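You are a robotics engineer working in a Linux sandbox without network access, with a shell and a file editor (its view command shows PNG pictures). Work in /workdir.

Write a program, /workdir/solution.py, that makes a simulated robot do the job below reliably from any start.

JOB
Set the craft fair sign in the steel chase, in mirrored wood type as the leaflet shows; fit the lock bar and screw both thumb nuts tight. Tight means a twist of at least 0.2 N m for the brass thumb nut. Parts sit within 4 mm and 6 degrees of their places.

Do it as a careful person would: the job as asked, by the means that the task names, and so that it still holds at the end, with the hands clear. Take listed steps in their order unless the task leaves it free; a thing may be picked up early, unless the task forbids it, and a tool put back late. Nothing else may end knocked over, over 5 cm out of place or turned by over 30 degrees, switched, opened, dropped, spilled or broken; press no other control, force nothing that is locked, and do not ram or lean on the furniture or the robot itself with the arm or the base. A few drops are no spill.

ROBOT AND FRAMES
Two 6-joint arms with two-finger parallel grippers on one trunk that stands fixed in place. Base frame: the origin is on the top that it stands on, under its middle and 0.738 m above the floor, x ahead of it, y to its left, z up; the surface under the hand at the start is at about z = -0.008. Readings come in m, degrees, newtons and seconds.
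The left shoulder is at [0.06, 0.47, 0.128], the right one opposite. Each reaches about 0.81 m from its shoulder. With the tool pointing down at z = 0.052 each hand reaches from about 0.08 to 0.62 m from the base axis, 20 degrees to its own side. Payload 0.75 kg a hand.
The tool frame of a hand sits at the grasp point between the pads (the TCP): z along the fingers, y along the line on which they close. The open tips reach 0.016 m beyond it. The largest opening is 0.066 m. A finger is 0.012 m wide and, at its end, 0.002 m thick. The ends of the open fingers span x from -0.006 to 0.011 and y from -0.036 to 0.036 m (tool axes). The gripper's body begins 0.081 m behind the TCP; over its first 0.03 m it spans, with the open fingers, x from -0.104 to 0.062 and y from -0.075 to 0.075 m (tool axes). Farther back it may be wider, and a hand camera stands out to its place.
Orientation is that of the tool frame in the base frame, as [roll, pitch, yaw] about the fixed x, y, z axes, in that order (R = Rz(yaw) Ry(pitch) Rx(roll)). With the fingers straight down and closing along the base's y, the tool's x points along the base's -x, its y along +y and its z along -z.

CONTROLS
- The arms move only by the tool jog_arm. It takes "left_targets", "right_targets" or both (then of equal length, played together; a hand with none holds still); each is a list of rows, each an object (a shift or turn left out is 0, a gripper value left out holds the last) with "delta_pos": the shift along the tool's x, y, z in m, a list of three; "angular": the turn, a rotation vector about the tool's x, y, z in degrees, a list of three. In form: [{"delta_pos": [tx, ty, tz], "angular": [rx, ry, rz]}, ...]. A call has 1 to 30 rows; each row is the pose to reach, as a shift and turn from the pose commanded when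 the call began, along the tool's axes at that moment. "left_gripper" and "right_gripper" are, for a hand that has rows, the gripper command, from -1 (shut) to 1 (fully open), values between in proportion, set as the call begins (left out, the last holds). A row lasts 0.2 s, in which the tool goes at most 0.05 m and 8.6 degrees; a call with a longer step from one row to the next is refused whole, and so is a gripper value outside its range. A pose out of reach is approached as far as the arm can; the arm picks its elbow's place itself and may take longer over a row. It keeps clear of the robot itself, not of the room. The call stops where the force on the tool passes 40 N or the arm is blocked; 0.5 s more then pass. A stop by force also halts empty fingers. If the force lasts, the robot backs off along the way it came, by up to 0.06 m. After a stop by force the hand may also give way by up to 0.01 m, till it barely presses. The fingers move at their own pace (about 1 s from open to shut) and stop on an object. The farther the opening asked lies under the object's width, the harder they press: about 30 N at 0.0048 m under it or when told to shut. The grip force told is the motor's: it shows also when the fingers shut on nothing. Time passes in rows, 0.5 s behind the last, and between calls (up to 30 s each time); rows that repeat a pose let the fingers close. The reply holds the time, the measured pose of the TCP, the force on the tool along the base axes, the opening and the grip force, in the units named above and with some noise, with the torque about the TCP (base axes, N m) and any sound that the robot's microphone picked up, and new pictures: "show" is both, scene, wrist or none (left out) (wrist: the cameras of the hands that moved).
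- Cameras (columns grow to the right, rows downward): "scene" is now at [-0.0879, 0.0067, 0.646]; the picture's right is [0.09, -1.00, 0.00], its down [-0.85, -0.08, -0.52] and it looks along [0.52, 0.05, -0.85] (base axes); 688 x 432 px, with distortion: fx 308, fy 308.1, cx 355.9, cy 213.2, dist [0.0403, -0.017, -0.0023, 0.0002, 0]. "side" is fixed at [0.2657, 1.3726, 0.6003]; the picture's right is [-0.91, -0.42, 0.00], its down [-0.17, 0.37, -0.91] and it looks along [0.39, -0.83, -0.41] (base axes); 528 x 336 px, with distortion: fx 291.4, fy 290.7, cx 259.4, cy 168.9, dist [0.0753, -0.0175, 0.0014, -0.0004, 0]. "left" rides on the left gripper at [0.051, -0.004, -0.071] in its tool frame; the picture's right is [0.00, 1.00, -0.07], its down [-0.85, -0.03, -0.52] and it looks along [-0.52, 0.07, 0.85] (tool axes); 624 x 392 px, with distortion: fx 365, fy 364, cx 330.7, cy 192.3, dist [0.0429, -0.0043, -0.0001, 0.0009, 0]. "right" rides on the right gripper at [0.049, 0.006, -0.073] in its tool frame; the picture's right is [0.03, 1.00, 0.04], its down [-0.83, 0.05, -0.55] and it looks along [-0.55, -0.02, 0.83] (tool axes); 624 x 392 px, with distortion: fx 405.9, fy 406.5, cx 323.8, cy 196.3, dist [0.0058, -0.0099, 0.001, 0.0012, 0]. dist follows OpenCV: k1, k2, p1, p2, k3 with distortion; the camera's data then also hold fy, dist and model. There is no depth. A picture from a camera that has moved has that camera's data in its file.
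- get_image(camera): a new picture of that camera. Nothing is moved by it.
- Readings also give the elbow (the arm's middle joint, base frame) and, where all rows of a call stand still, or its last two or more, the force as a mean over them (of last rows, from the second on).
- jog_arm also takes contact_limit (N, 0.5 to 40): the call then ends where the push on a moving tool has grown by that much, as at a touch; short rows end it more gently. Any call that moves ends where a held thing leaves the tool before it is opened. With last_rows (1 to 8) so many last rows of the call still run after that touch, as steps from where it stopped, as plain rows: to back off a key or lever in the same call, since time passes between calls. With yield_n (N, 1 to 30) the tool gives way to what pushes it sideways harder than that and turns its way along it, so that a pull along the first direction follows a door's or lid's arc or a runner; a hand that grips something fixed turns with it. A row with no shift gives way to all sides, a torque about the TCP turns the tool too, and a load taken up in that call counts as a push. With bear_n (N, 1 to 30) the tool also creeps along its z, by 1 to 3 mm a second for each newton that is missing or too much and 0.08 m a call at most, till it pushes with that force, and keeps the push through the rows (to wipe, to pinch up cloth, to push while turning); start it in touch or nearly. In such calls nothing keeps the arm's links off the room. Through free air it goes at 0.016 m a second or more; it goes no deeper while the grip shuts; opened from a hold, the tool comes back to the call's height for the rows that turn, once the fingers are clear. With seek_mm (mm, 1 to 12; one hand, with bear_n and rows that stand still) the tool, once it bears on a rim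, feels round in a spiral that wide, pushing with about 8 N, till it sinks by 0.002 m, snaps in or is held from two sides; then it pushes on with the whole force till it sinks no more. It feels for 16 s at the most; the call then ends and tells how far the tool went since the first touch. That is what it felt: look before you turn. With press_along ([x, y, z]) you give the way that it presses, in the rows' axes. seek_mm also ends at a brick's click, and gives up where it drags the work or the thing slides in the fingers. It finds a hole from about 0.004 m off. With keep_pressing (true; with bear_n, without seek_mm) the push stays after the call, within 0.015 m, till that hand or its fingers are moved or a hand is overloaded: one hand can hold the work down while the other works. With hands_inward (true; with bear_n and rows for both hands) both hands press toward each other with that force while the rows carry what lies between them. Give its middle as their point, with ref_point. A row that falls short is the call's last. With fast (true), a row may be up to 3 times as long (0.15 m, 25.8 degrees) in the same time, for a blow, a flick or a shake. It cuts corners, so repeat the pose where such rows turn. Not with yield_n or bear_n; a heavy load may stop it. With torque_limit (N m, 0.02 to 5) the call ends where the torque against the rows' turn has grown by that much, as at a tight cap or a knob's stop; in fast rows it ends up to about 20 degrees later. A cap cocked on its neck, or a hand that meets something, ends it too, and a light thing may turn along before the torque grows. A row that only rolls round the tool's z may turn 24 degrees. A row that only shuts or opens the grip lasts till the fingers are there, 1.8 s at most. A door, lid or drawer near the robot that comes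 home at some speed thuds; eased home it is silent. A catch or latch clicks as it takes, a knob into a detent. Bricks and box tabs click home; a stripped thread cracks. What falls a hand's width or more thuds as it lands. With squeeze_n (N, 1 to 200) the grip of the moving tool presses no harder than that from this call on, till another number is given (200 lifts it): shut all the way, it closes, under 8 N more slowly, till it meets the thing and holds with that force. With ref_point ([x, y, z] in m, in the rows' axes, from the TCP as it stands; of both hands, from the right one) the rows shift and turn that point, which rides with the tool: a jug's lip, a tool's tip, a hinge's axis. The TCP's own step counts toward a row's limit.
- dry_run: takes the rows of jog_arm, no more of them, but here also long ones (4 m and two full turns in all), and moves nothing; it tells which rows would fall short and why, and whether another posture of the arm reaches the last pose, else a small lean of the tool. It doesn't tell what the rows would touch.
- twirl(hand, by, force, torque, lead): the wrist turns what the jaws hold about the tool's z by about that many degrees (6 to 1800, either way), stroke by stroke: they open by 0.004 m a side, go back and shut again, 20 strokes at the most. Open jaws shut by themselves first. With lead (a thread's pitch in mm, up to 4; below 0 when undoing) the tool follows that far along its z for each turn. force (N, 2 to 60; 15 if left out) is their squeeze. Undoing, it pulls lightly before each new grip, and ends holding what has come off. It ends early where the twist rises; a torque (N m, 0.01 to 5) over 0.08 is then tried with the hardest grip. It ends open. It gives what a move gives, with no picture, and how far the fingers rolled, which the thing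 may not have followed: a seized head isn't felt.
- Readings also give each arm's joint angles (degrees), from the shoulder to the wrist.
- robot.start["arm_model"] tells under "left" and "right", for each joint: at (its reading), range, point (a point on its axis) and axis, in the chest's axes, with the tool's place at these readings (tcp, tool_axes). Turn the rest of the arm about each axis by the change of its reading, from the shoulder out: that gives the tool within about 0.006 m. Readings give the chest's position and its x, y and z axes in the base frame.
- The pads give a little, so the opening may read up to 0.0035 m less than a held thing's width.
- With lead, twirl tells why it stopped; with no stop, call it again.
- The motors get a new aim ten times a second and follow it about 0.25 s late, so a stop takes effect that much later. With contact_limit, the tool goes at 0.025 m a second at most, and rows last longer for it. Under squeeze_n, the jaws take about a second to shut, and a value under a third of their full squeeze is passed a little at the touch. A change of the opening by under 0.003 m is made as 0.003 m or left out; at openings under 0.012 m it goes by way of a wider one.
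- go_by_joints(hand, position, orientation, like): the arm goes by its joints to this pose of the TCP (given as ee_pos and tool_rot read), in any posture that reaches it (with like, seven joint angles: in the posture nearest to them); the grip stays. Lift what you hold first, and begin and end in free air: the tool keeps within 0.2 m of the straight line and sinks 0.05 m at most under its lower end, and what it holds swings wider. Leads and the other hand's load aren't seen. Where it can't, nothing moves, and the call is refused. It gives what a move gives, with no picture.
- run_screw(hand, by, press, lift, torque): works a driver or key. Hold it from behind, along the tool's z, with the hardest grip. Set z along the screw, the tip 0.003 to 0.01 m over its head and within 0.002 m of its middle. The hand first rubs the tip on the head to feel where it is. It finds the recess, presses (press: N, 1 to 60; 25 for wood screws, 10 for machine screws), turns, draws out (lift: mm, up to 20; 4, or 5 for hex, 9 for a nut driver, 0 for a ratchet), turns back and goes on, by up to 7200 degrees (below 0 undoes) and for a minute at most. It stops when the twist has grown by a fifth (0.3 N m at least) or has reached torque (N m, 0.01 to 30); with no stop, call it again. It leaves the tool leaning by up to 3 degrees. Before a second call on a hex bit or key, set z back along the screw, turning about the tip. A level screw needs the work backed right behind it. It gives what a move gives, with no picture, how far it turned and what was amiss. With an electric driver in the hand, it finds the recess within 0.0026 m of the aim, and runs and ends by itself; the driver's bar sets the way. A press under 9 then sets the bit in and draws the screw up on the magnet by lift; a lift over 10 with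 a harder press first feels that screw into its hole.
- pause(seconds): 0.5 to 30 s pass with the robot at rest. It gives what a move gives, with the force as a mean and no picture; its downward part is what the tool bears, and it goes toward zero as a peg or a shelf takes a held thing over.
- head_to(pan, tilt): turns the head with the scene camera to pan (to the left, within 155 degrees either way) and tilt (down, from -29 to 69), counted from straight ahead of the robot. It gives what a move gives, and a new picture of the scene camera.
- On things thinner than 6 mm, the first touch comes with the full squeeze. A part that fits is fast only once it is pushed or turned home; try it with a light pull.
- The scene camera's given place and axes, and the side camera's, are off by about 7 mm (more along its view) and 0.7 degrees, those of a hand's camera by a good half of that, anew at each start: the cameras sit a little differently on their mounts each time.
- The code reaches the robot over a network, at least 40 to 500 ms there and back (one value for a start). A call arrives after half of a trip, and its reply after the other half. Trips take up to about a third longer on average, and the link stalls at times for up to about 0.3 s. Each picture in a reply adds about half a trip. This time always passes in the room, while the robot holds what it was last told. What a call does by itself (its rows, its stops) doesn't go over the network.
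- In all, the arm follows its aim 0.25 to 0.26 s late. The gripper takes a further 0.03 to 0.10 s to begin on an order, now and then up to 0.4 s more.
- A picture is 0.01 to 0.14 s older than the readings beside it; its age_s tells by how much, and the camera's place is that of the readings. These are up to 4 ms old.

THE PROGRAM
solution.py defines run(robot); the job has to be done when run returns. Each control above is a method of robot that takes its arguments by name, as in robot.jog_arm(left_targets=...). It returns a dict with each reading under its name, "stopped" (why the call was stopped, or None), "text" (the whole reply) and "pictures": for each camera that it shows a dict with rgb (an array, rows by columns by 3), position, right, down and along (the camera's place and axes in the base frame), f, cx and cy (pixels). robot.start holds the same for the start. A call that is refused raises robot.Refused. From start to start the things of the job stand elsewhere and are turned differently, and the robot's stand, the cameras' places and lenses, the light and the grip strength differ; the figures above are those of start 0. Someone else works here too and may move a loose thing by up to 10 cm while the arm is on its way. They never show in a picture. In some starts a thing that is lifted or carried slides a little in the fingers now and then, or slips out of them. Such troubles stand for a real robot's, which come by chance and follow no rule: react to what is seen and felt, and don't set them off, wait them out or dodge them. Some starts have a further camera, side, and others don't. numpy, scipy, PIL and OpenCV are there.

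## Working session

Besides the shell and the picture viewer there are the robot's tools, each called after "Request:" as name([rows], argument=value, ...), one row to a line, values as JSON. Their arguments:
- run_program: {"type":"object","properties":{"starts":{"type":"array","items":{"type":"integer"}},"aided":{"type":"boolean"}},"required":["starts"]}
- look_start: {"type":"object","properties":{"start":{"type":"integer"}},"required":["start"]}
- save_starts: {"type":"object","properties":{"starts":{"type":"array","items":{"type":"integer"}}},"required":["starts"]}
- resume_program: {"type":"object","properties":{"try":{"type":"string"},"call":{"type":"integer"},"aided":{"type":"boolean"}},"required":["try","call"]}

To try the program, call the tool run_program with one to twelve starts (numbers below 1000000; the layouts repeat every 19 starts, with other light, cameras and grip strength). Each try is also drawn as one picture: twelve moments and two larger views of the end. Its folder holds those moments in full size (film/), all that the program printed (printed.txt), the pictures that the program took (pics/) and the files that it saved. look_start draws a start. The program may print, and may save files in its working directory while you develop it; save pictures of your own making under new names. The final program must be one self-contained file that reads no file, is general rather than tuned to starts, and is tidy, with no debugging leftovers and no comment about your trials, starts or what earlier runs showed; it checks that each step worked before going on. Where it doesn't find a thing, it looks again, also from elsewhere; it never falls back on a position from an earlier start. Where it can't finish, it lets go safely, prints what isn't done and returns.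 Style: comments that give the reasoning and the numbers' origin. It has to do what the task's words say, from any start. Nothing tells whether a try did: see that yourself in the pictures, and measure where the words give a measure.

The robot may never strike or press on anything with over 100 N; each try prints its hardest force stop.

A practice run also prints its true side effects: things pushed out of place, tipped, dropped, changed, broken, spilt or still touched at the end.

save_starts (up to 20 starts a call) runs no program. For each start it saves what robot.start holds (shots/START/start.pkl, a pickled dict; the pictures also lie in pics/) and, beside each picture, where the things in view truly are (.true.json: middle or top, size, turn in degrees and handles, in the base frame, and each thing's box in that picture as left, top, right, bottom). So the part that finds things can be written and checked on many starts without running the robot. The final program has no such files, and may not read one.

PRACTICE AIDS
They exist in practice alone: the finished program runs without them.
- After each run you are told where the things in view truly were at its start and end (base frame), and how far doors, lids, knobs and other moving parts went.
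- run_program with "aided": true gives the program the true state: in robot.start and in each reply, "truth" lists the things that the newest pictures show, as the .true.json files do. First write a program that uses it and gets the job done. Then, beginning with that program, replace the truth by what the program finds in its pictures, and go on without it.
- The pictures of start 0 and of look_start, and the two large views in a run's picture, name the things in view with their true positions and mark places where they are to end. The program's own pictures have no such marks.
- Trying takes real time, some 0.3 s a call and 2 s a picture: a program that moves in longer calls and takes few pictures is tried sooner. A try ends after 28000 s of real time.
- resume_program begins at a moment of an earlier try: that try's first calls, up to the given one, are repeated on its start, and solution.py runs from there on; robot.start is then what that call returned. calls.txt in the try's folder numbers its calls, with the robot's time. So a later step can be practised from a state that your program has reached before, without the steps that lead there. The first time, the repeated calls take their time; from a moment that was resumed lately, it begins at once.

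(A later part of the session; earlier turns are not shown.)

```bash
cd /workdir && cat src/55_find.py
```

```text
# ------------------------------------------------------------------------------------------------
# Finding the parts
# ------------------------------------------------------------------------------------------------

# The bench as a map of 2 mm cells: the board and a margin as wide as a part may be moved.
CELL = 2
BENCH = np.stack(np.meshgrid(*(np.arange(-half - 130, half + 130, CELL) for half in BOARD), [0.0], indexing="ij"),
                 axis=-1)[:, :, 0]
ON_BOARD = (abs(BENCH[..., :2]) < BLUE_FACE).all(axis=2)


def from_above(view, image, height):
    """An image as a map of the bench at a height, and where it is seen at under 55 degrees."""
    cells = BENCH + height * Z
    pixels = view.project(cells)
    return pick(image, pixels), (pick(view.free, pixels) > 0) & (unit(view.eye - cells)[..., 2] > 0.57)


def colour_map(views, height, test):
    """The cells of which most views show a tint (green and blue over red) that passes the test."""
    votes = np.zeros(BENCH.shape[:2])
    for view in views:
        tint, seen = from_above(view, view.tint, height)
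        votes += seen * np.where(test(tint[..., 0], tint[..., 1]), 1, -0.9)
    return votes > 0


def patches(cells):
    """The connected patches of a map, each as its cells' places, the largest first."""
    count, labels = cv2.connectedComponents(cv2.morphologyEx(cells.astype(np.uint8), cv2.MORPH_OPEN, disc(3)))
    return sorted((BENCH[labels == label] for label in range(1, count)), key=len, reverse=True)


def long_pose(patch):
    """The middle of a long patch with y along it, to the left, and its length."""
    corners = cv2.boxPoints(cv2.minAreaRect(patch[:, :2].astype(np.float32)))
    along = max(corners[1] - corners[0], corners[2] - corners[1], key=norm)
    along = along * np.copysign(1, along[1])
    return shift(*corners.mean(axis=0), 0) @ turn(Z, np.arctan2(-along[0], along[1]) / DEGREE), norm(along)


def ground(point):
    return 0 if (abs(point[:2]) < BOARD).all() else TABLE


def find_chase(views):
    """The chase. With type in it, only its rail and end blocks show as steel, 14 mm off its middle."""
    steel = colour_map(views, 13, lambda green, blue: (blue > -0.22) & (blue < BLUE) & (abs(green) < 0.15))
    found = []
    for narrowest in (11, 5):
        broad = cv2.morphologyEx((steel & ON_BOARD).astype(np.uint8), cv2.MORPH_OPEN, disc(narrowest))
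        for patch in patches(broad)[:1]:
            pose, length = long_pose(patch)
            scale = np.clip(length / (2 * CHASE_HALF[1]), 0.95, 1.07)
            for way, aside in itertools.product((0, 180), (0, -14)):
                guess = Part(CHASE, pose @ turn(Z, way) @ shift(aside, 0, 0), scale)
                found.append(fit(guess, views, RESIZED, (10, 7, 4, 2, 1, 1)))
    return best(part for part in found if part.support > 0.4)


def find_bar(views, scale):
    """The bar, flat or on its edge. It is the reddest wood, but glare can pale a stretch of it."""
    on_edge = shift(-scale * BAR_TOP / 2, 0, scale * BAR_HALF[0]) @ turn(Y, 90)
    found = []
    for limit in (-0.42, -0.35, -0.28):
        red = colour_map(views, 7, lambda green, blue: (green < limit) & (blue < limit))
        for patch in patches(cv2.morphologyEx(red.astype(np.uint8), cv2.MORPH_CLOSE, np.ones((1, 21)))):
            pose, length = long_pose(patch)
            if not 250 < length < 450 or len(patch) * CELL**2 > 45 * length:
                continue
            # The first fit is to the redness alone, where shadows make no edges.
            tinted = [view.showing(400 * np.clip(view.tint[..., [0, 0, 0]] - limit, -0.1, 0.1)) for view in views]
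            # One end of the patch or the other is an end of the bar.
            places = [pose @ shift(0, end * (length / 2 - scale * BAR_HALF[1]), ground(pose[:3, 3])) for end in (1, -1)]
            # A bar that has tipped off the board has its top turned away from it.
            away = turn(Z, 180 * (pose[:3, 0] @ pose[:3, 3] < 0))
            for lie, freedom in ((np.eye(4), LYING), (away @ on_edge, ON_SIDE)):
                rough = [fit(Part(BAR, place @ lie, scale), tinted, freedom, (9, 6, 4, 2)) for place in places]
                found += [fit(part, views, freedom, (2, 1, 1)) for part in rough]
        if found and best(found).support > 0.6:
            break
    return best(part for part in found if part.support > 0.3)


def brass_spots(view):
    """Brass has less blue to its green than any wood; how much less depends on the camera."""
    tint, seen = from_above(view, view.tint, NUT_TOP)
    spots = []
    for limit in (-1.5, -1.2, -0.9, -0.7, -0.5):
        for patch in patches(seen & (tint[..., 1] - tint[..., 0] < limit) & (tint[..., 0] > -0.5)):
            spot = patch.mean(axis=0)
            if 200 < len(patch) * CELL**2 < 1000 and norm(patch - spot, axis=1).max() < 23:
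                spots += [spot] * all(norm(spot - other) > 3 for other in spots)
    return [spot + NUT_TOP * Z for spot in spots]


def nuts_in(view, scale):
    """The nuts that a picture may show: on either end or on the rim, on the bench or on the chase."""
    lies = [(np.eye(4), LYING), (turn(X, 180), LYING)]
    lies += [(turn(Z, yaw) @ turn(Y, 90), ON_SIDE) for yaw in range(0, 360, 30)]
    found = []
    for spot, height, (lie, freedom) in itertools.product(brass_spots(view), (0, 18, 28), lies):
        nut = Part(NUT, lie, scale)
        knurl = nut.point((BOSS_TOP + NUT_TOP) / 2 * Z)
        place = view.hit(view.project(spot), ground(spot) + height + knurl[2] - nut.body()[:, 2].min())
        found.append((fit(replace(nut, pose=moved(lie, place - knurl)), [view], freedom), LOOSE if height else freedom))
    return [(nut, freedom) for nut, freedom in found if nut.support > 0.5]


def find_nuts(views, scale):
    """The nuts that all pictures of their spots bear out."""
    merits = {}
    for nut, freedom in itertools.chain(*(nuts_in(view, scale) for view in views)):
        showing = nut.showing(views)
        nut = fit(nut, showing, freedom)
        # An upright nut's outline is the plainest, so it has to fit better. Most likely it is on the bench.
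        merit = nut.support - 0.1 * (nut.lean < 20)
        if merit > (0.52 if len(showing) > 1 else 0.65):
            merits[nut] = merit + 0.08 * (freedom != LOOSE)
    return distinct(merits, 20, merits.get)


class GlyphBank:
    """Small pictures of each sign at each turn and slant, as seen along the line of sight."""

    SIZE, STEP, SLIDE = 30, 1.5, 6

    def __init__(self):
        slants = [(0, 0), *((30, a) for a in range(0, 180, 45)), *((48, a) for a in range(0, 180, 30))]
        fine = self._plane(3 * self.SIZE, self.STEP / 3)
        self.entries, faces, prints = [], [], []
        for shape, (slant, way) in itertools.product(BLOCKS.values(), slants):
            for yaw in range(0, 360 // len(shape.ways), 15):
                axes = (turn(Z, way) @ turn(X, slant) @ turn(Z, yaw - way))[:3, :3]
                points = fine @ np.linalg.inv(axes[:2, :2]).T
                self.entries.append((shape, axes))
                faces.append(self._shrunk((abs(points) < shape.high[:2]).all(axis=2)) > 0.7)
                prints.append(-self._shrunk(shape.inked(points)))
        self.faces = np.array(faces, np.float32)
        self.areas = self.faces.sum(axis=1)
        prints = self.faces * (prints - ((self.faces * prints).sum(axis=1) / self.areas)[:, None])
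        self.prints = unit(prints).astype(np.float32)

    @staticmethod
    def _plane(count, step):
        return np.stack(np.meshgrid(*2 * [step * (np.arange(count) - (count - 1) / 2)]), axis=-1)

    @staticmethod
    def _shrunk(image):
        return cv2.GaussianBlur(image.astype(np.float32), (0, 0), 1.6)[1::3, 1::3].ravel()

    def guesses(self, view, spot, scale):
        """The blocks whose sign best correlates with the picture round a spot."""
        toward = unit(view.eye - spot)
        right = unit(np.cross(toward, view.camera[:3, 1]))
        sight = np.c_[right, np.cross(toward, right), toward]
        plane = spot + self._plane(3 * (self.SIZE + 2 * self.SLIDE), scale * self.STEP / 3) @ sight[:, :2].T
        # In green the red flower is as dark as the ink.
        patch = cv2.blur(pick(view.rgb, view.project(plane))[..., 1], (3, 3))[1::3, 1::3]
        windows = np.lib.stride_tricks.sliding_window_view(patch - patch.mean(), (self.SIZE, self.SIZE))
        windows = windows.reshape(-1, self.SIZE**2)
        spread = windows**2 @ self.faces.T - (windows @ self.faces.T) ** 2 / self.areas
        match = windows @ self.prints.T / np.sqrt(np.maximum(spread, 0) + 25 * self.areas)
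        slides = self._plane(2 * self.SLIDE + 1, scale * self.STEP).reshape(-1, 2) @ sight[:, :2].T
        peaks = match.max(axis=0)
        tried = []
        for index in np.argsort(-peaks)[:40]:
            shape, axes = self.entries[index]
            if peaks[index] < max(0.6, peaks.max() - 0.12) or shape in tried:
                continue
            tried.append(shape)
            face = spot + slides[match[:, index].argmax()]
            # Most blocks lie level; if not, a slant toward the camera and one away from it look alike.
            up, mirror = unit(np.cross(Z, np.cross(sight @ axes[:, 1], toward))), np.diag([1, 1, -1])
            level = frame(np.c_[np.cross(up, Z), up, Z], view.hit(view.project(face), ground(face) + scale * 21))
            for pose, freedom in ((level, UPRIGHT), (frame(sight @ axes, face), LOOSE),
                                  (frame(sight @ mirror @ axes @ mirror, face), LOOSE)):
                # The flower repeats every 60 degrees, but its block does not.
                for yaw in (0, 60, 120) if shape.sign == "*" else (0,):
                    guess = Part(shape, pose @ shift(0, 0, -scale * 21) @ turn(Z, yaw), scale)
                    yield fit(guess, [view], freedom, (5, 3, 2))


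@functools.cache
def glyph_bank():
    return GlyphBank()


def likeness(block, view):
    """The correlation of the picture with the ink and the wood that the block would show."""
    shape = block.shape
    eye = carry(inverse(block.pose), view.eye) / block.scale - BLOCK_TOP * Z
    if unit(eye)[2] < 0.35:
        return 0
    face = lattice(shape.high * (-1, -1, 1) + (1, 1, 0), shape.high - (1, 1, 0), 1.2)
    wall = eye / eye[2] * (BLOCK_TOP - BLOCK_WOOD)
    ink = np.mean([np.max([shape.inked(face + near + k * wall) for k in (0, 0.5, 1)], axis=0)
                   for near in 0.6 * np.array([X, Y, -X, -Y])], axis=0)
    shown = view.shows(block.point(face))
    if shown.mean() < 0.7:
        return 0
    red, green, blue = view.at(view.rgb, block.point(face[shown])).T
    wood = ink[shown] < 0.5
    # The wood is warm in colour and some three times as bright as the ink.
    if wood.all() or not wood.any() or blue[wood].mean() > 0.85 * red[wood].mean():
        return 0
    if green[wood].mean() < 1.35 * green[~wood].mean():
        return 0
    # Shade on the wood and gloss on the ink are cut off.
    green = np.log(np.clip(green, np.median(green[~wood]), np.median(green[wood])) + 5)
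    return -np.cov(ink[shown], green)[0, 1] / np.sqrt(ink[shown].var() * (green.var() + 0.002))


def levelled(part, view):
    """The part refitted as lying level, if it nearly does so on the table, the board or the chase.

    The bar may do so on its edge; a picture then tells little of its height.
    """
    on_edge = part.shape is BAR and part.lean > 45
    up = part.pose[:3, 0] * np.sign(part.pose[2, 0]) if on_edge else part.pose[:3, 2]
    rise = np.ptp(part.body() @ up)
    top = part.middle + up * rise / 2 if on_edge else part.face
    height = ground(top) if on_edge else min(TABLE, 0, part.scale * PLATE_TOP, key=lambda z: abs(z + rise - top[2]))
    off = 0 if on_edge else abs(height + rise - top[2])
    if angle(up, Z) > 12 or off > 6:
        return part
    pose = shift(*view.hit(view.project(top), height + rise)) @ aligned(np.eye(4), up, Z) @ shift(*-top) @ part.pose
    level = fit(replace(part, pose=pose), [view], ON_SIDE if on_edge else LYING, (2, 1, 0.7))
    # Nothing here is thin enough to prop a part up by a mm or two, so that much is the fit's error.
    nearly = angle(up, Z) < 5 and off < 3
    return level if level.support > part.support - (0.25 if nearly else 0.06) else part


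def block_at(view, spot, scale):
    """The block whose sign the picture shows round a spot, if any."""
    found = [fit(guess, [view], LOOSE, (2, 1, 0.7)) for guess in glyph_bank().guesses(view, spot, scale)]
    scores = [likeness(block, view) for block in found]
    # Any dark strip looks somewhat like an I, so that letter has to match better.
    ranks = {block: score + block.support - block.lean / 1000 for block, score in zip(found, scores)
             if min(score - 0.84, block.support - 0.58) > 0.08 * (block.shape.sign == "I")}
    return max(ranks, key=ranks.get, default=None)


def seen_again(part, view):
    """The part measured anew in a close picture; None if it isn't within about a centimetre."""
    legible, found = part.legible(view), []
    for offset in (0 * X, *np.vstack([4 * np.eye(3), -4 * np.eye(3), 8 * np.eye(3), -8 * np.eye(3)])):
        guess = replace(part, pose=part.pose @ shift(*offset))
        guess = fit(fit(guess, [view], STEADY, (4, 3)), [view], LOOSE if legible else STEADY, (2, 1.5, 1, 0.7))
        # In the hand's shadow a sign matches less well, which a good outline makes up for.
        if guess.support > 0.6 and (not legible or likeness(guess, view) + guess.support > 1.25):
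            found.append(guess)
            if guess.support > 0.78:
                break
    return best(found)


def seen_in_line(block, view):
    """A block measured anew as standing on the chase's plate, if it does."""
    pose = aligned(block.pose, block.pose[:3, 2], Z)
    pose[2, 3] = block.scale * PLATE_TOP
    found = best(fit(replace(block, pose=pose @ shift(along, 0, 0), packed=True), [view]) for along in (0, 3, -3))
    return found if found.support > 0.65 and likeness(found, view) > 0.85 else None


def seen_on_stud(nut, top, view):
    """A nut measured anew as sitting on a stud, if it does. That tells its height far better."""
    guesses = (replace(nut, pose=shift(*top) @ shift(0, 0, -depth)) for depth in (4, 8, 11))
    found = best(fit(guess, [view], ON_STUD) for guess in guesses)
    return found if found.support > 0.55 else None


def blocks_in(view, scale):
    """The blocks whose sign a picture shows.

    They are sought where there is much ink: strokes up to 12 mm wide that lack the warm colour of
    what is on both sides of them, or a spot that is redder than all round it.
    """
    warmth = np.maximum(cv2.blur(view.rgb[..., 0] - view.rgb[..., 2], (2, 2)), 0)
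    around = cv2.morphologyEx(warmth, cv2.MORPH_CLOSE, disc(2 * round(6 * view.focal[0] / view.eye[2]) + 3))
    strokes = (around > 15) & (warmth < 0.35 * around) & (view.tint[..., 1] < BLUE + 0.1)
    layers, seen = from_above(view, np.dstack([strokes, view.tint]), 16)
    red = (cv2.morphologyEx(layers[..., 1], cv2.MORPH_BLACKHAT, disc(17)) > 0.3) & (layers[..., 1] < -0.5)
    ink = cv2.GaussianBlur((layers[..., 0] + 0.5 * red) * seen, (0, 0), 4.5)
    peaks = (ink == cv2.dilate(ink, disc(11))) & (ink > 0.055)
    found = [block_at(view, spot + 16 * Z, scale) for spot in BENCH[peaks & seen]]
    return [levelled(block, view) for block in distinct(filter(None, found), 10)]


def readings(block, views):
    """The block's likeness in each view that has its whole sign in plain sight."""
    return [likeness(block, view) for view in views
            if block.legible(view) and view.shows(block.point(block.shape.rim + BLOCK_WOOD * Z)).mean() > 0.9]


def find_blocks(views, scale):
    """The blocks that one picture shows and the others bear out."""
    merits = {}
    for block in itertools.chain(*(blocks_in(view, scale) for view in views)):
        showing = block.showing(views)
        block = fit(block, showing, LOOSE if block.lean > 1 else LYING)
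        merit = sum(score - 0.35 for score in readings(block, showing))
        if merit > 0.45 and block.support > 0.5 and -4 < block.body()[:, 2].min() - TABLE < 50:
            merits[block] = merit + 0.2 * (block.lean < 1)
    return distinct(merits, 14, merits.get)


def oblongs(views, size):
    """The level poses at which the bench best shows the rim of a box's top, with how well it does."""
    ground_map = np.where((abs(BENCH[..., :2]) < BOARD).all(axis=2, keepdims=True), 0, TABLE)
    slopes, count = 0, 0.5
    for view in views:
        # In the mean of the views only those edges stay sharp that are truly at this height.
        light, seen = from_above(view, np.log(cv2.GaussianBlur(view.rgb, (0, 0), 1.2) + 10), ground_map + size[2])
        seen = cv2.erode(seen.astype(np.uint8), disc(3))[..., None]
        slopes, count = slopes + seen * np.array(np.gradient(light, axis=(0, 1))), count + seen
    slopes = (slopes / count).astype(np.float32)
    yaws, scores = range(0, 180, 12), []
    for yaw in yaws:
        axes, sides = turn(Z, yaw)[:2, :2], []
        cells = lattice((-24, -24), (24, 24), CELL).reshape(25, 25, 2) @ axes
        for across, along in ((0, 1), (1, 0)):
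            step, drift = (norm(np.tensordot(axes[:, k], slopes, 1), axis=2) for k in (across, along))
            edge = np.clip((step - drift) / 0.1, 0, 1).astype(np.float32)
            for side in (0.5, -0.5):
                line = np.maximum(CELL - abs(cells[..., across] - side * size[across]), 0)
                line *= abs(cells[..., along]) < size[along] / 2 - CELL
                sides.append(cv2.filter2D(edge, -1, line / line.sum()))
        scores.append(np.prod(np.add(sides, 0.15), axis=0))
    score = np.max(scores, axis=0)
    peaks = (score == cv2.dilate(score, disc(9))) & (score > 0.08)
    return [(value, shift(*spot[:2], ground(spot)) @ turn(Z, yaws[index]))
            for value, spot, index in zip(score[peaks], BENCH[peaks], np.argmax(scores, axis=0)[peaks])]


def inkiness(block, views):
    """Over 0 if the views show ink where the block has its sign, under 0 if they show bare wood."""
    face = block.point(lattice(block.shape.high * (-0.7, -0.7, 1.05), block.shape.high * (0.7, 0.7, 1.05), 2))
    votes = []
    for view in views:
        wood = view.at(view.rgb, block.middle * (1, 1, 0) + block.body()[:, 2].max() * Z)[0]
        red, green, blue = view.at(view.rgb, face).T + 4
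        # Shade darkens the wood but keeps it warm; black ink is grey, and red ink has little green.
        ink = (green < 0.4 * wood[1]) & ((blue > 0.7 * red) | (green < 0.4 * red))
        votes.append(max(0, unit(view.eye - block.face) @ block.pose[:3, 2]) * (ink.mean() - 0.2))
    return sum(votes)


def find_unread(views, shape, scale, vacant):
    """A block that lies on a side, an end or its face, on one of the spots that vacant allows."""
    found = []
    for lie, freedom in ((turn(Y, 90), ON_SIDE), (turn(X, 90), ON_END), (turn(X, 180), LYING)):
        size = scale * abs(lie[:3, :3]) @ (shape.high - shape.low)
        size[2] = scale * abs(lie[2, :3]) @ (shape.width, BLOCK_LENGTH, BLOCK_TOP)
        poses = [pose for _, pose in sorted(oblongs(views, size), key=lambda peak: -peak[0]) if vacant(pose[:3, 3])]
        for pose in poses[:4]:
            wood_middle = pose @ shift(0, 0, size[2] - scale * abs(lie[2, :3]) @ (shape.high - shape.low) / 2)
            for way in (0, 180):
                guess = wood_middle @ turn(Z, way) @ lie @ shift(0, 0, -scale * BLOCK_WOOD / 2)
                block = Part(shape, guess, scale, unread=True)
                showing = block.showing(views)
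                if len(showing) > 1:
                    block = fit(block, showing, freedom)
                    if block.support > 0.45: note('  unread', block.middle.round(), block.pose[:3, 2], block.support, inkiness(block, showing), len(showing))  #DEV
                    if block.support > 0.55:
                        found.append((block.support + 0.05 * np.tanh(3 * inkiness(block, showing)), block))
    return max(found, key=lambda entry: entry[0], default=(0, None))[1]
```

```bash
cd /workdir && cat src/60_arm.py src/65_bench.py
```

```text
# ------------------------------------------------------------------------------------------------
# Moving the arms
# ------------------------------------------------------------------------------------------------

FULL_OPENING = 66
FINGERTIP = np.array([PAD_MIDDLE, 0, TIP])
TOOL_DOWN = turn(Y, 180)


class Stuck(Exception):
    """The job can't go on; the message tells what isn't done."""


class Rig:
    """The robot and its newest readings. Its moves are for one arm or for both together."""

    def __init__(self, robot):
        self.robot, self.reply = robot, robot.start
        self.arms = [Arm(self, "left", 1), Arm(self, "right", -1)]

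    def call(self, control, **arguments):
        self.reply = getattr(self.robot, control)(**arguments)
        return self.reply

    def jog(self, commands, opening=None, **options):
        """Plays each arm's commanded poses; False if the robot stopped short."""
        count = max(map(len, commands.values()))
        for first in range(0, count, 30):
            arguments = {}
            for arm, poses in commands.items():
                poses = (poses + count * poses[-1:])[first:min(first + 30, count)]
                steps = [gap(np.eye(4), inverse(arm.command) @ pose) for pose in poses]
                arguments[f"{arm.name}_targets"] = [
                    {"delta_pos": (step[:3] / 1000).tolist(), "angular": (step[3:] / DEGREE).tolist()}
                    for step in steps]
                if opening is not None:
                    arguments[f"{arm.name}_gripper"] = float(2 * opening / FULL_OPENING - 1)
                arm.command = poses[-1]
            reply = self.call("jog_arm", **arguments, **options)
            if reply["stopped"] or "out of reach" in reply["text"]:
                for arm in self.arms if reply["stopped"] else commands:
                    arm.lose_command()
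                return False
        return True

    def grip(self, arms, opening):
        """Sets the fingers and waits for them: at times they begin only when the call is over."""
        for _ in range(4):
            self.jog({arm: 2 * arm.at_rest() for arm in arms}, opening)
            if all(abs(arm.opening - opening) < 3 if opening else arm.squeezes for arm in arms):
                break

    def glide(self, routes, pace=6, **options):
        """Moves each hand along straight lines through its true poses, at about so many mm a row."""
        routes = {arm: [arm.reading, *map(arm.locator.reading_for, poses)] for arm, poses in routes.items()}
        paths = {arm: [] for arm in routes}
        for legs in zip(*map(itertools.pairwise, routes.values())):
            shares = eased(3 + max(max(np.multiply(apart(*leg), (1, 3))) for leg in legs) / pace)
            for arm, (start, end) in zip(routes, legs):
                paths[arm] += [arm.linkage.joints(nudge(start, share * gap(start, end))) for share in shares]
        return self.jog({arm: arm.commands(path) for arm, path in paths.items()}, **options)

    def settle(self, targets, level, over=1.2, under=1.2):
        """Brings the fingertips to within so many mm beside, over and under their places at the targets."""
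        for _ in range(5):
            goals = {arm: arm.correction(target, level, over, under) for arm, target in targets.items()}
            commands = {arm: arm.commands([arm.joints_for(goal)]) for arm, goal in goals.items() if goal is not None}
            if not commands or not self.jog(commands):
                break


def eased(count):
    """Shares of a way for so many rows, with a soft start and end."""
    time = np.arange(1, int(count) + 1) / int(count)
    return time**2 * (3 - 2 * time)


class Arm:
    """Moves a hand to true poses. Rows count from the commanded pose, so that is kept track of."""

    def __init__(self, rig, name, side):
        self.rig, self.name, self.side = rig, name, side
        self.linkage = Linkage(side)
        self.locator = Locator(self.linkage)
        self.command, self.in_step = self.reading, False

    @property
    def reading(self):
        axes = Rotation.from_euler("xyz", self.rig.reply[f"{self.name}_tool_rot"], degrees=True).as_matrix()
        return frame(axes, 1000 * np.array(self.rig.reply[f"{self.name}_ee_pos"]))

    @property
    def joints(self):
        return self.linkage.joints(self.reading)

    @property
    def pose(self):
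        return self.locator.true_pose(self.reading)

    @property
    def opening(self):
        return 1000 * self.rig.reply[f"{self.name}_width"]

    @property
    def squeezes(self):
        # The full grip is about 30 N.
        return self.rig.reply[f"{self.name}_grasp_force"] > 18

    def joints_for(self, pose):
        return self.linkage.joints(self.locator.reading_for(pose))

    def rough_joints(self, pose):
        """Good to some degrees, which the joint limits allow for, and quick enough for planning."""
        return self.linkage.joints(inverse(self.locator.base) @ pose)

    def stretch(self, points):
        return norm((points - carry(self.locator.base, self.linkage.shoulder))[..., :2], axis=-1)

    def lose_command(self):
        """After a stop both arms are commanded to where they are; after a row out of reach, roughly so."""
        self.command, self.in_step = self.reading, False

    def regain_command(self):
        """A move by joints sets the command outright. It needs free air."""
        if not self.in_step:
            turned = Rotation.from_matrix(self.command[:3, :3]).as_euler("xyz", degrees=True)
            with contextlib.suppress(self.rig.robot.Refused):
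                self.rig.call("go_by_joints", hand=self.name, position=(self.command[:3, 3] / 1000).tolist(),
                              orientation=turned.tolist(), like=np.insert(self.joints, 2, 0).tolist())
                self.in_step = True

    def commands(self, path):
        """The commanded poses that take the joints along a path, ahead of it by sag and friction."""
        at, poses = self.joints, [self.command]
        aim = at - self.linkage.friction(at)[0]
        for goal in path:
            sag, trail = self.linkage.friction(goal)
            way = np.sign(goal - at) * (abs(goal - at) > 0.05)
            lead = goal - sag + way * trail
            if len(path) == 1:
                # A correction: a joint that stuck short needs its command moved on in any case.
                lead = way * np.maximum(way * lead, way * (self.linkage.joints(self.command) + goal - at))
            aim, at = np.where(way, lead, aim), np.where(way, goal, at)
            last, step = poses[-1], gap(poses[-1], self.linkage.tool(aim))
            rows = int(max(norm(step[:3]) / 48, norm(step[3:]) / DEGREE / 8.3)) + 1
            poses += [nudge(last, step * (row + 1) / rows) for row in range(rows)]
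        return poses[1:]

    def at_rest(self):
        """The command that just bears the arm's weight. A joint left straining at its friction creeps."""
        return self.commands([self.joints])

    def swing(self, goal, outward=0, upward=0):
        """The joints' path to a goal, even in reach and height but for a bulge of so many mm."""
        start, shoulder = self.joints, self.linkage.shoulder
        ends = np.array([self.linkage.tool(joints)[:3, 3] - shoulder for joints in (start, goal)])
        length = norm(ends[1] - ends[0]) + 2 * (outward + upward)
        path = []
        for share in eased(4 + max(length / 22, abs(goal - start).max() / 5, (ends[0] - ends[1])[2] / 12)):
            pose, bulge = self.linkage.tool(start + share * (goal - start)), np.sin(np.pi * share)
            reach = np.interp(share, (0, 1), norm(ends[:, :2], axis=1)) + bulge * outward
            height = np.interp(share, (0, 1), ends[:, 2]) + bulge * upward
            pose[:3, 3] = shoulder + reach * unit((pose[:3, 3] - shoulder) * (1, 1, 0)) + height * Z
            path.append(self.linkage.joints(pose))
        return path

    def correction(self, target, level, over, under):
        """The pose to aim at so that the fingertips get to their place; None if they are there.

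        The joints stick and slip by a fifth of a degree, which is 2 mm from the shoulder but a
        third of that from the wrist. So the wrist takes up what is left.
        """
        pose = self.pose
        tip, wrist = carry(pose, FINGERTIP), carry(pose, -HAND * Z)
        error = carry(target, FINGERTIP) - tip
        if not -over < error[2] < under:
            return target
        target, error = moved(target, -error[2] * Z), error * (1, 1, 0)
        twist = gap(pose, target)[3:] @ pose[:3, 2] / DEGREE
        if norm(error) < level and abs(twist) < 1:
            return None
        if norm(error) > 3.5:
            return target
        return aligned(pose @ shift(0, 0, -HAND), tip - wrist, tip + error - wrist) @ shift(0, 0, HAND) @ turn(Z, twist)

    def follow(self, path, **options):
        return self.rig.jog({self: self.commands(path)}, **options)

    def glide(self, *targets, **options):
        return self.rig.glide({self: targets}, **options)

    def picture(self):
        self.rig.jog({self: self.at_rest()}, show="wrist")
        return View(self.rig.reply["pictures"][self.name], self.reading, self.opening)

    def look(self):
        view = self.picture()
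        self.locator.locate(view)
        return view
# ------------------------------------------------------------------------------------------------
# What lies where, and where there is room for a hand
# ------------------------------------------------------------------------------------------------


@functools.cache
def hand_points(opening):
    """Points on a hand in its tool frame, and the distance that each should keep from things."""
    fingers = []
    for depth in (0, 4, 8, 14, 22, 32, 45, 60):
        back, out = depth * INNER_EDGE, depth * OUTER_EDGE
        finger = lattice((PAD_X[0] + back[0], opening / 2, TIP - depth),
                         (PAD_X[1] + out[0], opening / 2 + TIP_THICKNESS + out[1], TIP - depth), 4 + depth / 5)
        fingers += [finger, finger * (1, -1, 1)]
    # The gripper's body as the robot's description gives it, the camera and the wrist.
    bulk = [lattice((-104, -75, -111), (62, 75, -81), 30), lattice((35, -22, -80), (68, 22, -64), 22),
            lattice((-35, -35, -230), (35, 35, -140), 45)]
    points = np.vstack(fingers + bulk)
    return points, np.clip(0.08 * (TIP - points[:, 2]), 0, 8)


def surroundings(points, base):
    """How far points are from all that isn't a part, given the pose of the robot's base frame."""
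    far = 2000
    robot = carry(inverse(base), points)
    pole = norm(robot[:, :2], axis=1)
    mirrored = np.c_[robot[:, 0] - 60, abs(robot[:, 1]) - 470, robot[:, 2]]
    waist = norm(mirrored[:, :2], axis=1)
    return np.min([
        points[:, 2] - TABLE,
        box_distance(points, np.r_[-BOARD, -far], np.r_[BOARD, 0]),
        # The leaflet stands 15 mm or more behind the board and leans back by 33 degrees.
        np.maximum(0.85 * (BOARD[0] + 15 - points[:, 0]) + 0.52 * (points[:, 2] - TABLE), abs(points[:, 1]) - 300),
        # Other people's things, up to 100 mm high, may lie beyond the board's right end.
        np.maximum(0.8 * (points[:, 1] + BOARD[1] + 50) + 0.6 * (points[:, 2] - TABLE), points[:, 2] - 90),
        # The head's pole and its foot; each arm's plate, foot and shoulder. These are as large as
        # dry_run shows that the robot keeps clear of them.
        pole - 40, np.maximum(pole - 62, robot[:, 2] - 70),
        box_distance(mirrored, np.array([-far, -106, -far]), np.array([112, 106, 6])),
        np.maximum(waist - 113, robot[:, 2] - 88), np.maximum(waist - 55, robot[:, 2] - 200)], axis=0)


def slot(index):
    """A block's place in the chase's frame, with the line packed against its first end."""
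    along = SLOT_END - sum(BLOCK_WIDTHS[sign] for sign in LINE[:index]) - BLOCK_WIDTHS[LINE[index]] / 2
    return np.array([RAIL_FACE - BLOCK_LENGTH / 2, along, PLATE_TOP])


class Bench:
    """The parts where they were last seen."""

    def __init__(self):
        self.parts = []
        # The tool's poses at which a grip has failed.
        self.misses = []

    def of(self, *shapes):
        return [part for part in self.parts if part.shape in shapes]

    @property
    def blocks(self):
        return self.of(*BLOCKS.values())

    @property
    def chase(self):
        return self.of(CHASE)[0]

    @property
    def scale(self):
        return self.chase.scale

    def in_chase(self, nominal):
        """The pose at a place of the chase, with the chase's axes."""
        return frame(self.chase.pose[:3, :3], self.chase.point(nominal))

    def place(self, index):
        """The pose of a block in the line: its top points to the rail."""
        return self.in_chase(slot(index)) @ turn(Z, -90)

    def off_place(self, block, index):
        """How far a block is from a place in the line: mm along the chase's axes, and degrees."""
        place = self.place(index)
        degrees = min(apart(place @ turn(Z, way), block.pose)[1] for way in block.shape.ways)
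        return np.r_[gap(place, block.pose)[:3] @ self.chase.pose[:3, :3], degrees]

    def block_in(self, index):
        """The block that stands in a place of the line, if the right one does, near enough to be pushed home."""
        blocks = self.of(BLOCKS[LINE[index]])
        return next((block for block in blocks if (abs(self.off_place(block, index)) < (6, 6, 2, 10)).all()), None)

    @property
    def line(self):
        return [self.block_in(index) for index in range(len(LINE))]

    def stud_top(self, side):
        return self.chase.point((STUD_X, side * STUD_Y, STUD_TOP))

    def sits_on(self, nut, side):
        offset = nut.pose[:3, 3] - self.stud_top(side)
        return nut.shape is NUT and norm(offset[:2]) < 4 and offset[2] < -1.5

    def nut_on(self, side):
        return next((part for part in self.parts if self.sits_on(part, side)), None)

    def distance(self, points, base, ignore=()):
        near = [part for part in self.parts if part not in ignore and part.distance(points[0]) < 220]
        return np.min([surroundings(points, base), *(part.distance(points) for part in near)], axis=0)

    def room(self, arm, tool, opening, ignore=()):
        """How many mm a hand has to spare at a pose."""
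        points, margins = hand_points(round(opening))
        return (self.distance(carry(tool, points), arm.locator.base, ignore) - margins).min()

    def reachable(self, arm, tool, opening, ignore=(), room=0):
        """Whether a hand can get to a pose. Where it has failed twice, something unseen is in the way."""
        return (joint_room(arm.rough_joints(tool)) > 0 and self.room(arm, tool, opening, ignore) > room
                and sum(max(apart(tool, missed)) < 6 for missed in self.misses) < 2)

    def note(self, part):
        """Takes a part in, in place of what was thought to lie on its spot."""
        self.parts = [other for other in self.parts if other.shape is CHASE or part.distance(other.middle) > 0] + [part]

    def strike(self, part):
        self.parts = [other for other in self.parts if other is not part]

    def note_in_line(self, index, views):
        """Takes in the right block as standing in its place of the line, if a picture shows that."""
        guess = self.block_in(index) or Part(BLOCKS[LINE[index]], self.place(index), self.scale)
        for view in sorted(views, key=lambda view: norm(view.eye - guess.middle)):
            if found := readings(guess, [view]) and seen_in_line(guess, view):
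                self.note(replace(found, packed=False))
                return True
        return False

    def note_small_parts(self, views, base):
        """Takes in the blocks and nuts that pictures show, and strikes blocks that they show to be gone.

        What has been fitted is known from closer looks, so it is left as it is.
        """
        for index, block in enumerate(self.line):
            if not block:
                self.note_in_line(index, views)
        fitted = list(filter(None, [*self.line, self.nut_on(1), self.nut_on(-1)]))
        for block in self.blocks:
            scores = readings(block, views)
            if block not in fitted and scores and scores[-1] < 0.4:
                self.strike(block)
        for part in find_nuts(views, self.scale) + find_blocks(views, self.scale):
            if surroundings(part.middle[None], base) > 0 and all(other.distance(part.middle) > 0 for other in fitted):
                self.note(part)

        def vacant(spot):
            return self.distance(np.array([spot + 15 * Z]), base) > 4

        for sign, shape in BLOCKS.items():
            if len(views) > 1 and len(self.of(shape)) < LINE.count(sign):
                self.parts += filter(None, [find_unread(views, shape, self.scale, vacant)])

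    def recheck(self, part, view):
        """Measures a part anew in a close picture. If it isn't where it was, it is struck."""
        found = None
        if isinstance(part.shape, Block) and part.lean < 8 and self.chase.distance(part.pose[:3, 3]) < 3:
            found = seen_in_line(part, view)
        for side in (1, -1):
            if self.sits_on(part, side):
                found = seen_on_stud(part, self.stud_top(side), view)
        if not found:
            reach = norm(part.middle - view.eye)
            view = without(view, [block for block in self.blocks if norm(block.middle - view.eye) < reach], 0)
            found = seen_again(part, view)
            found = found and levelled(found, view)
        self.strike(part)
        if found:
            part.pose = found.pose
            self.note(part)
        return bool(found)

    def move_chase(self, pose):
        """Gives the chase a new pose. What stands in it goes along; all these parts are returned."""
        change = pose @ inverse(self.chase.pose)
        inside = [part for part in self.parts if self.chase.distance(part.pose[:3, 3]) < 3]
        for part in inside:
            part.pose = change @ part.pose
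        return inside

    def fit_chase(self, views, *limits, held=()):
        others = [part for part in (*self.parts, *held) if part is not self.chase]
        views = [without(view, others, 2) for view in views]
        return fit(self.chase, views, *limits), sum(len(self.chase.outline(view)[0]) for view in views)

    def recheck_chase(self, view, *held):
        """Measures the chase anew in a close picture. Its edges may be faint, so only a small shift is believed."""
        found, points = self.fit_chase([view], (1.5, 1.5, 0, 0, 0, 0.2, 0), held=held)
        note('  chase', six(gap(self.chase.pose, found.pose))[[0, 1, 5]], found.support, points)  #DEV
        if found.support > 0.6:
            self.move_chase(found.pose)
        elif found.support < 0.3 and points > 40:
            raise Stuck("the chase is not where it was seen")

    def refind_chase(self, views):
        """Measures the chase anew in pictures of its whole length, as it may have been pushed."""
        found = best(self.fit_chase(views, LYING, reaches)[0] for reaches in ((3, 2, 1, 0.7), (10, 7, 4, 2, 1, 0.7)))
        note('  whole chase', six(gap(self.chase.pose, found.pose))[[0, 1, 5]], found.support)  #DEV
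        if found.support < 0.5:
            raise Stuck("the chase is not where it was seen")
        self.move_chase(found.pose)


def without(view, parts, margin):
    """The view with some parts, and a margin in mm round them, taken out of its free area."""
    view = copy.copy(view)
    view.free = view.free.copy()
    for part in parts:
        low, high = part.shape.boxes[0]
        points = part.point(lattice(low - margin, high + margin, 40))
        points = points[(points - view.eye) @ view.camera[:3, 2] > 20]
        if len(points):
            cv2.fillConvexPoly(view.free, cv2.convexHull(view.project(points).astype(np.int32)), 0)
    return view
```

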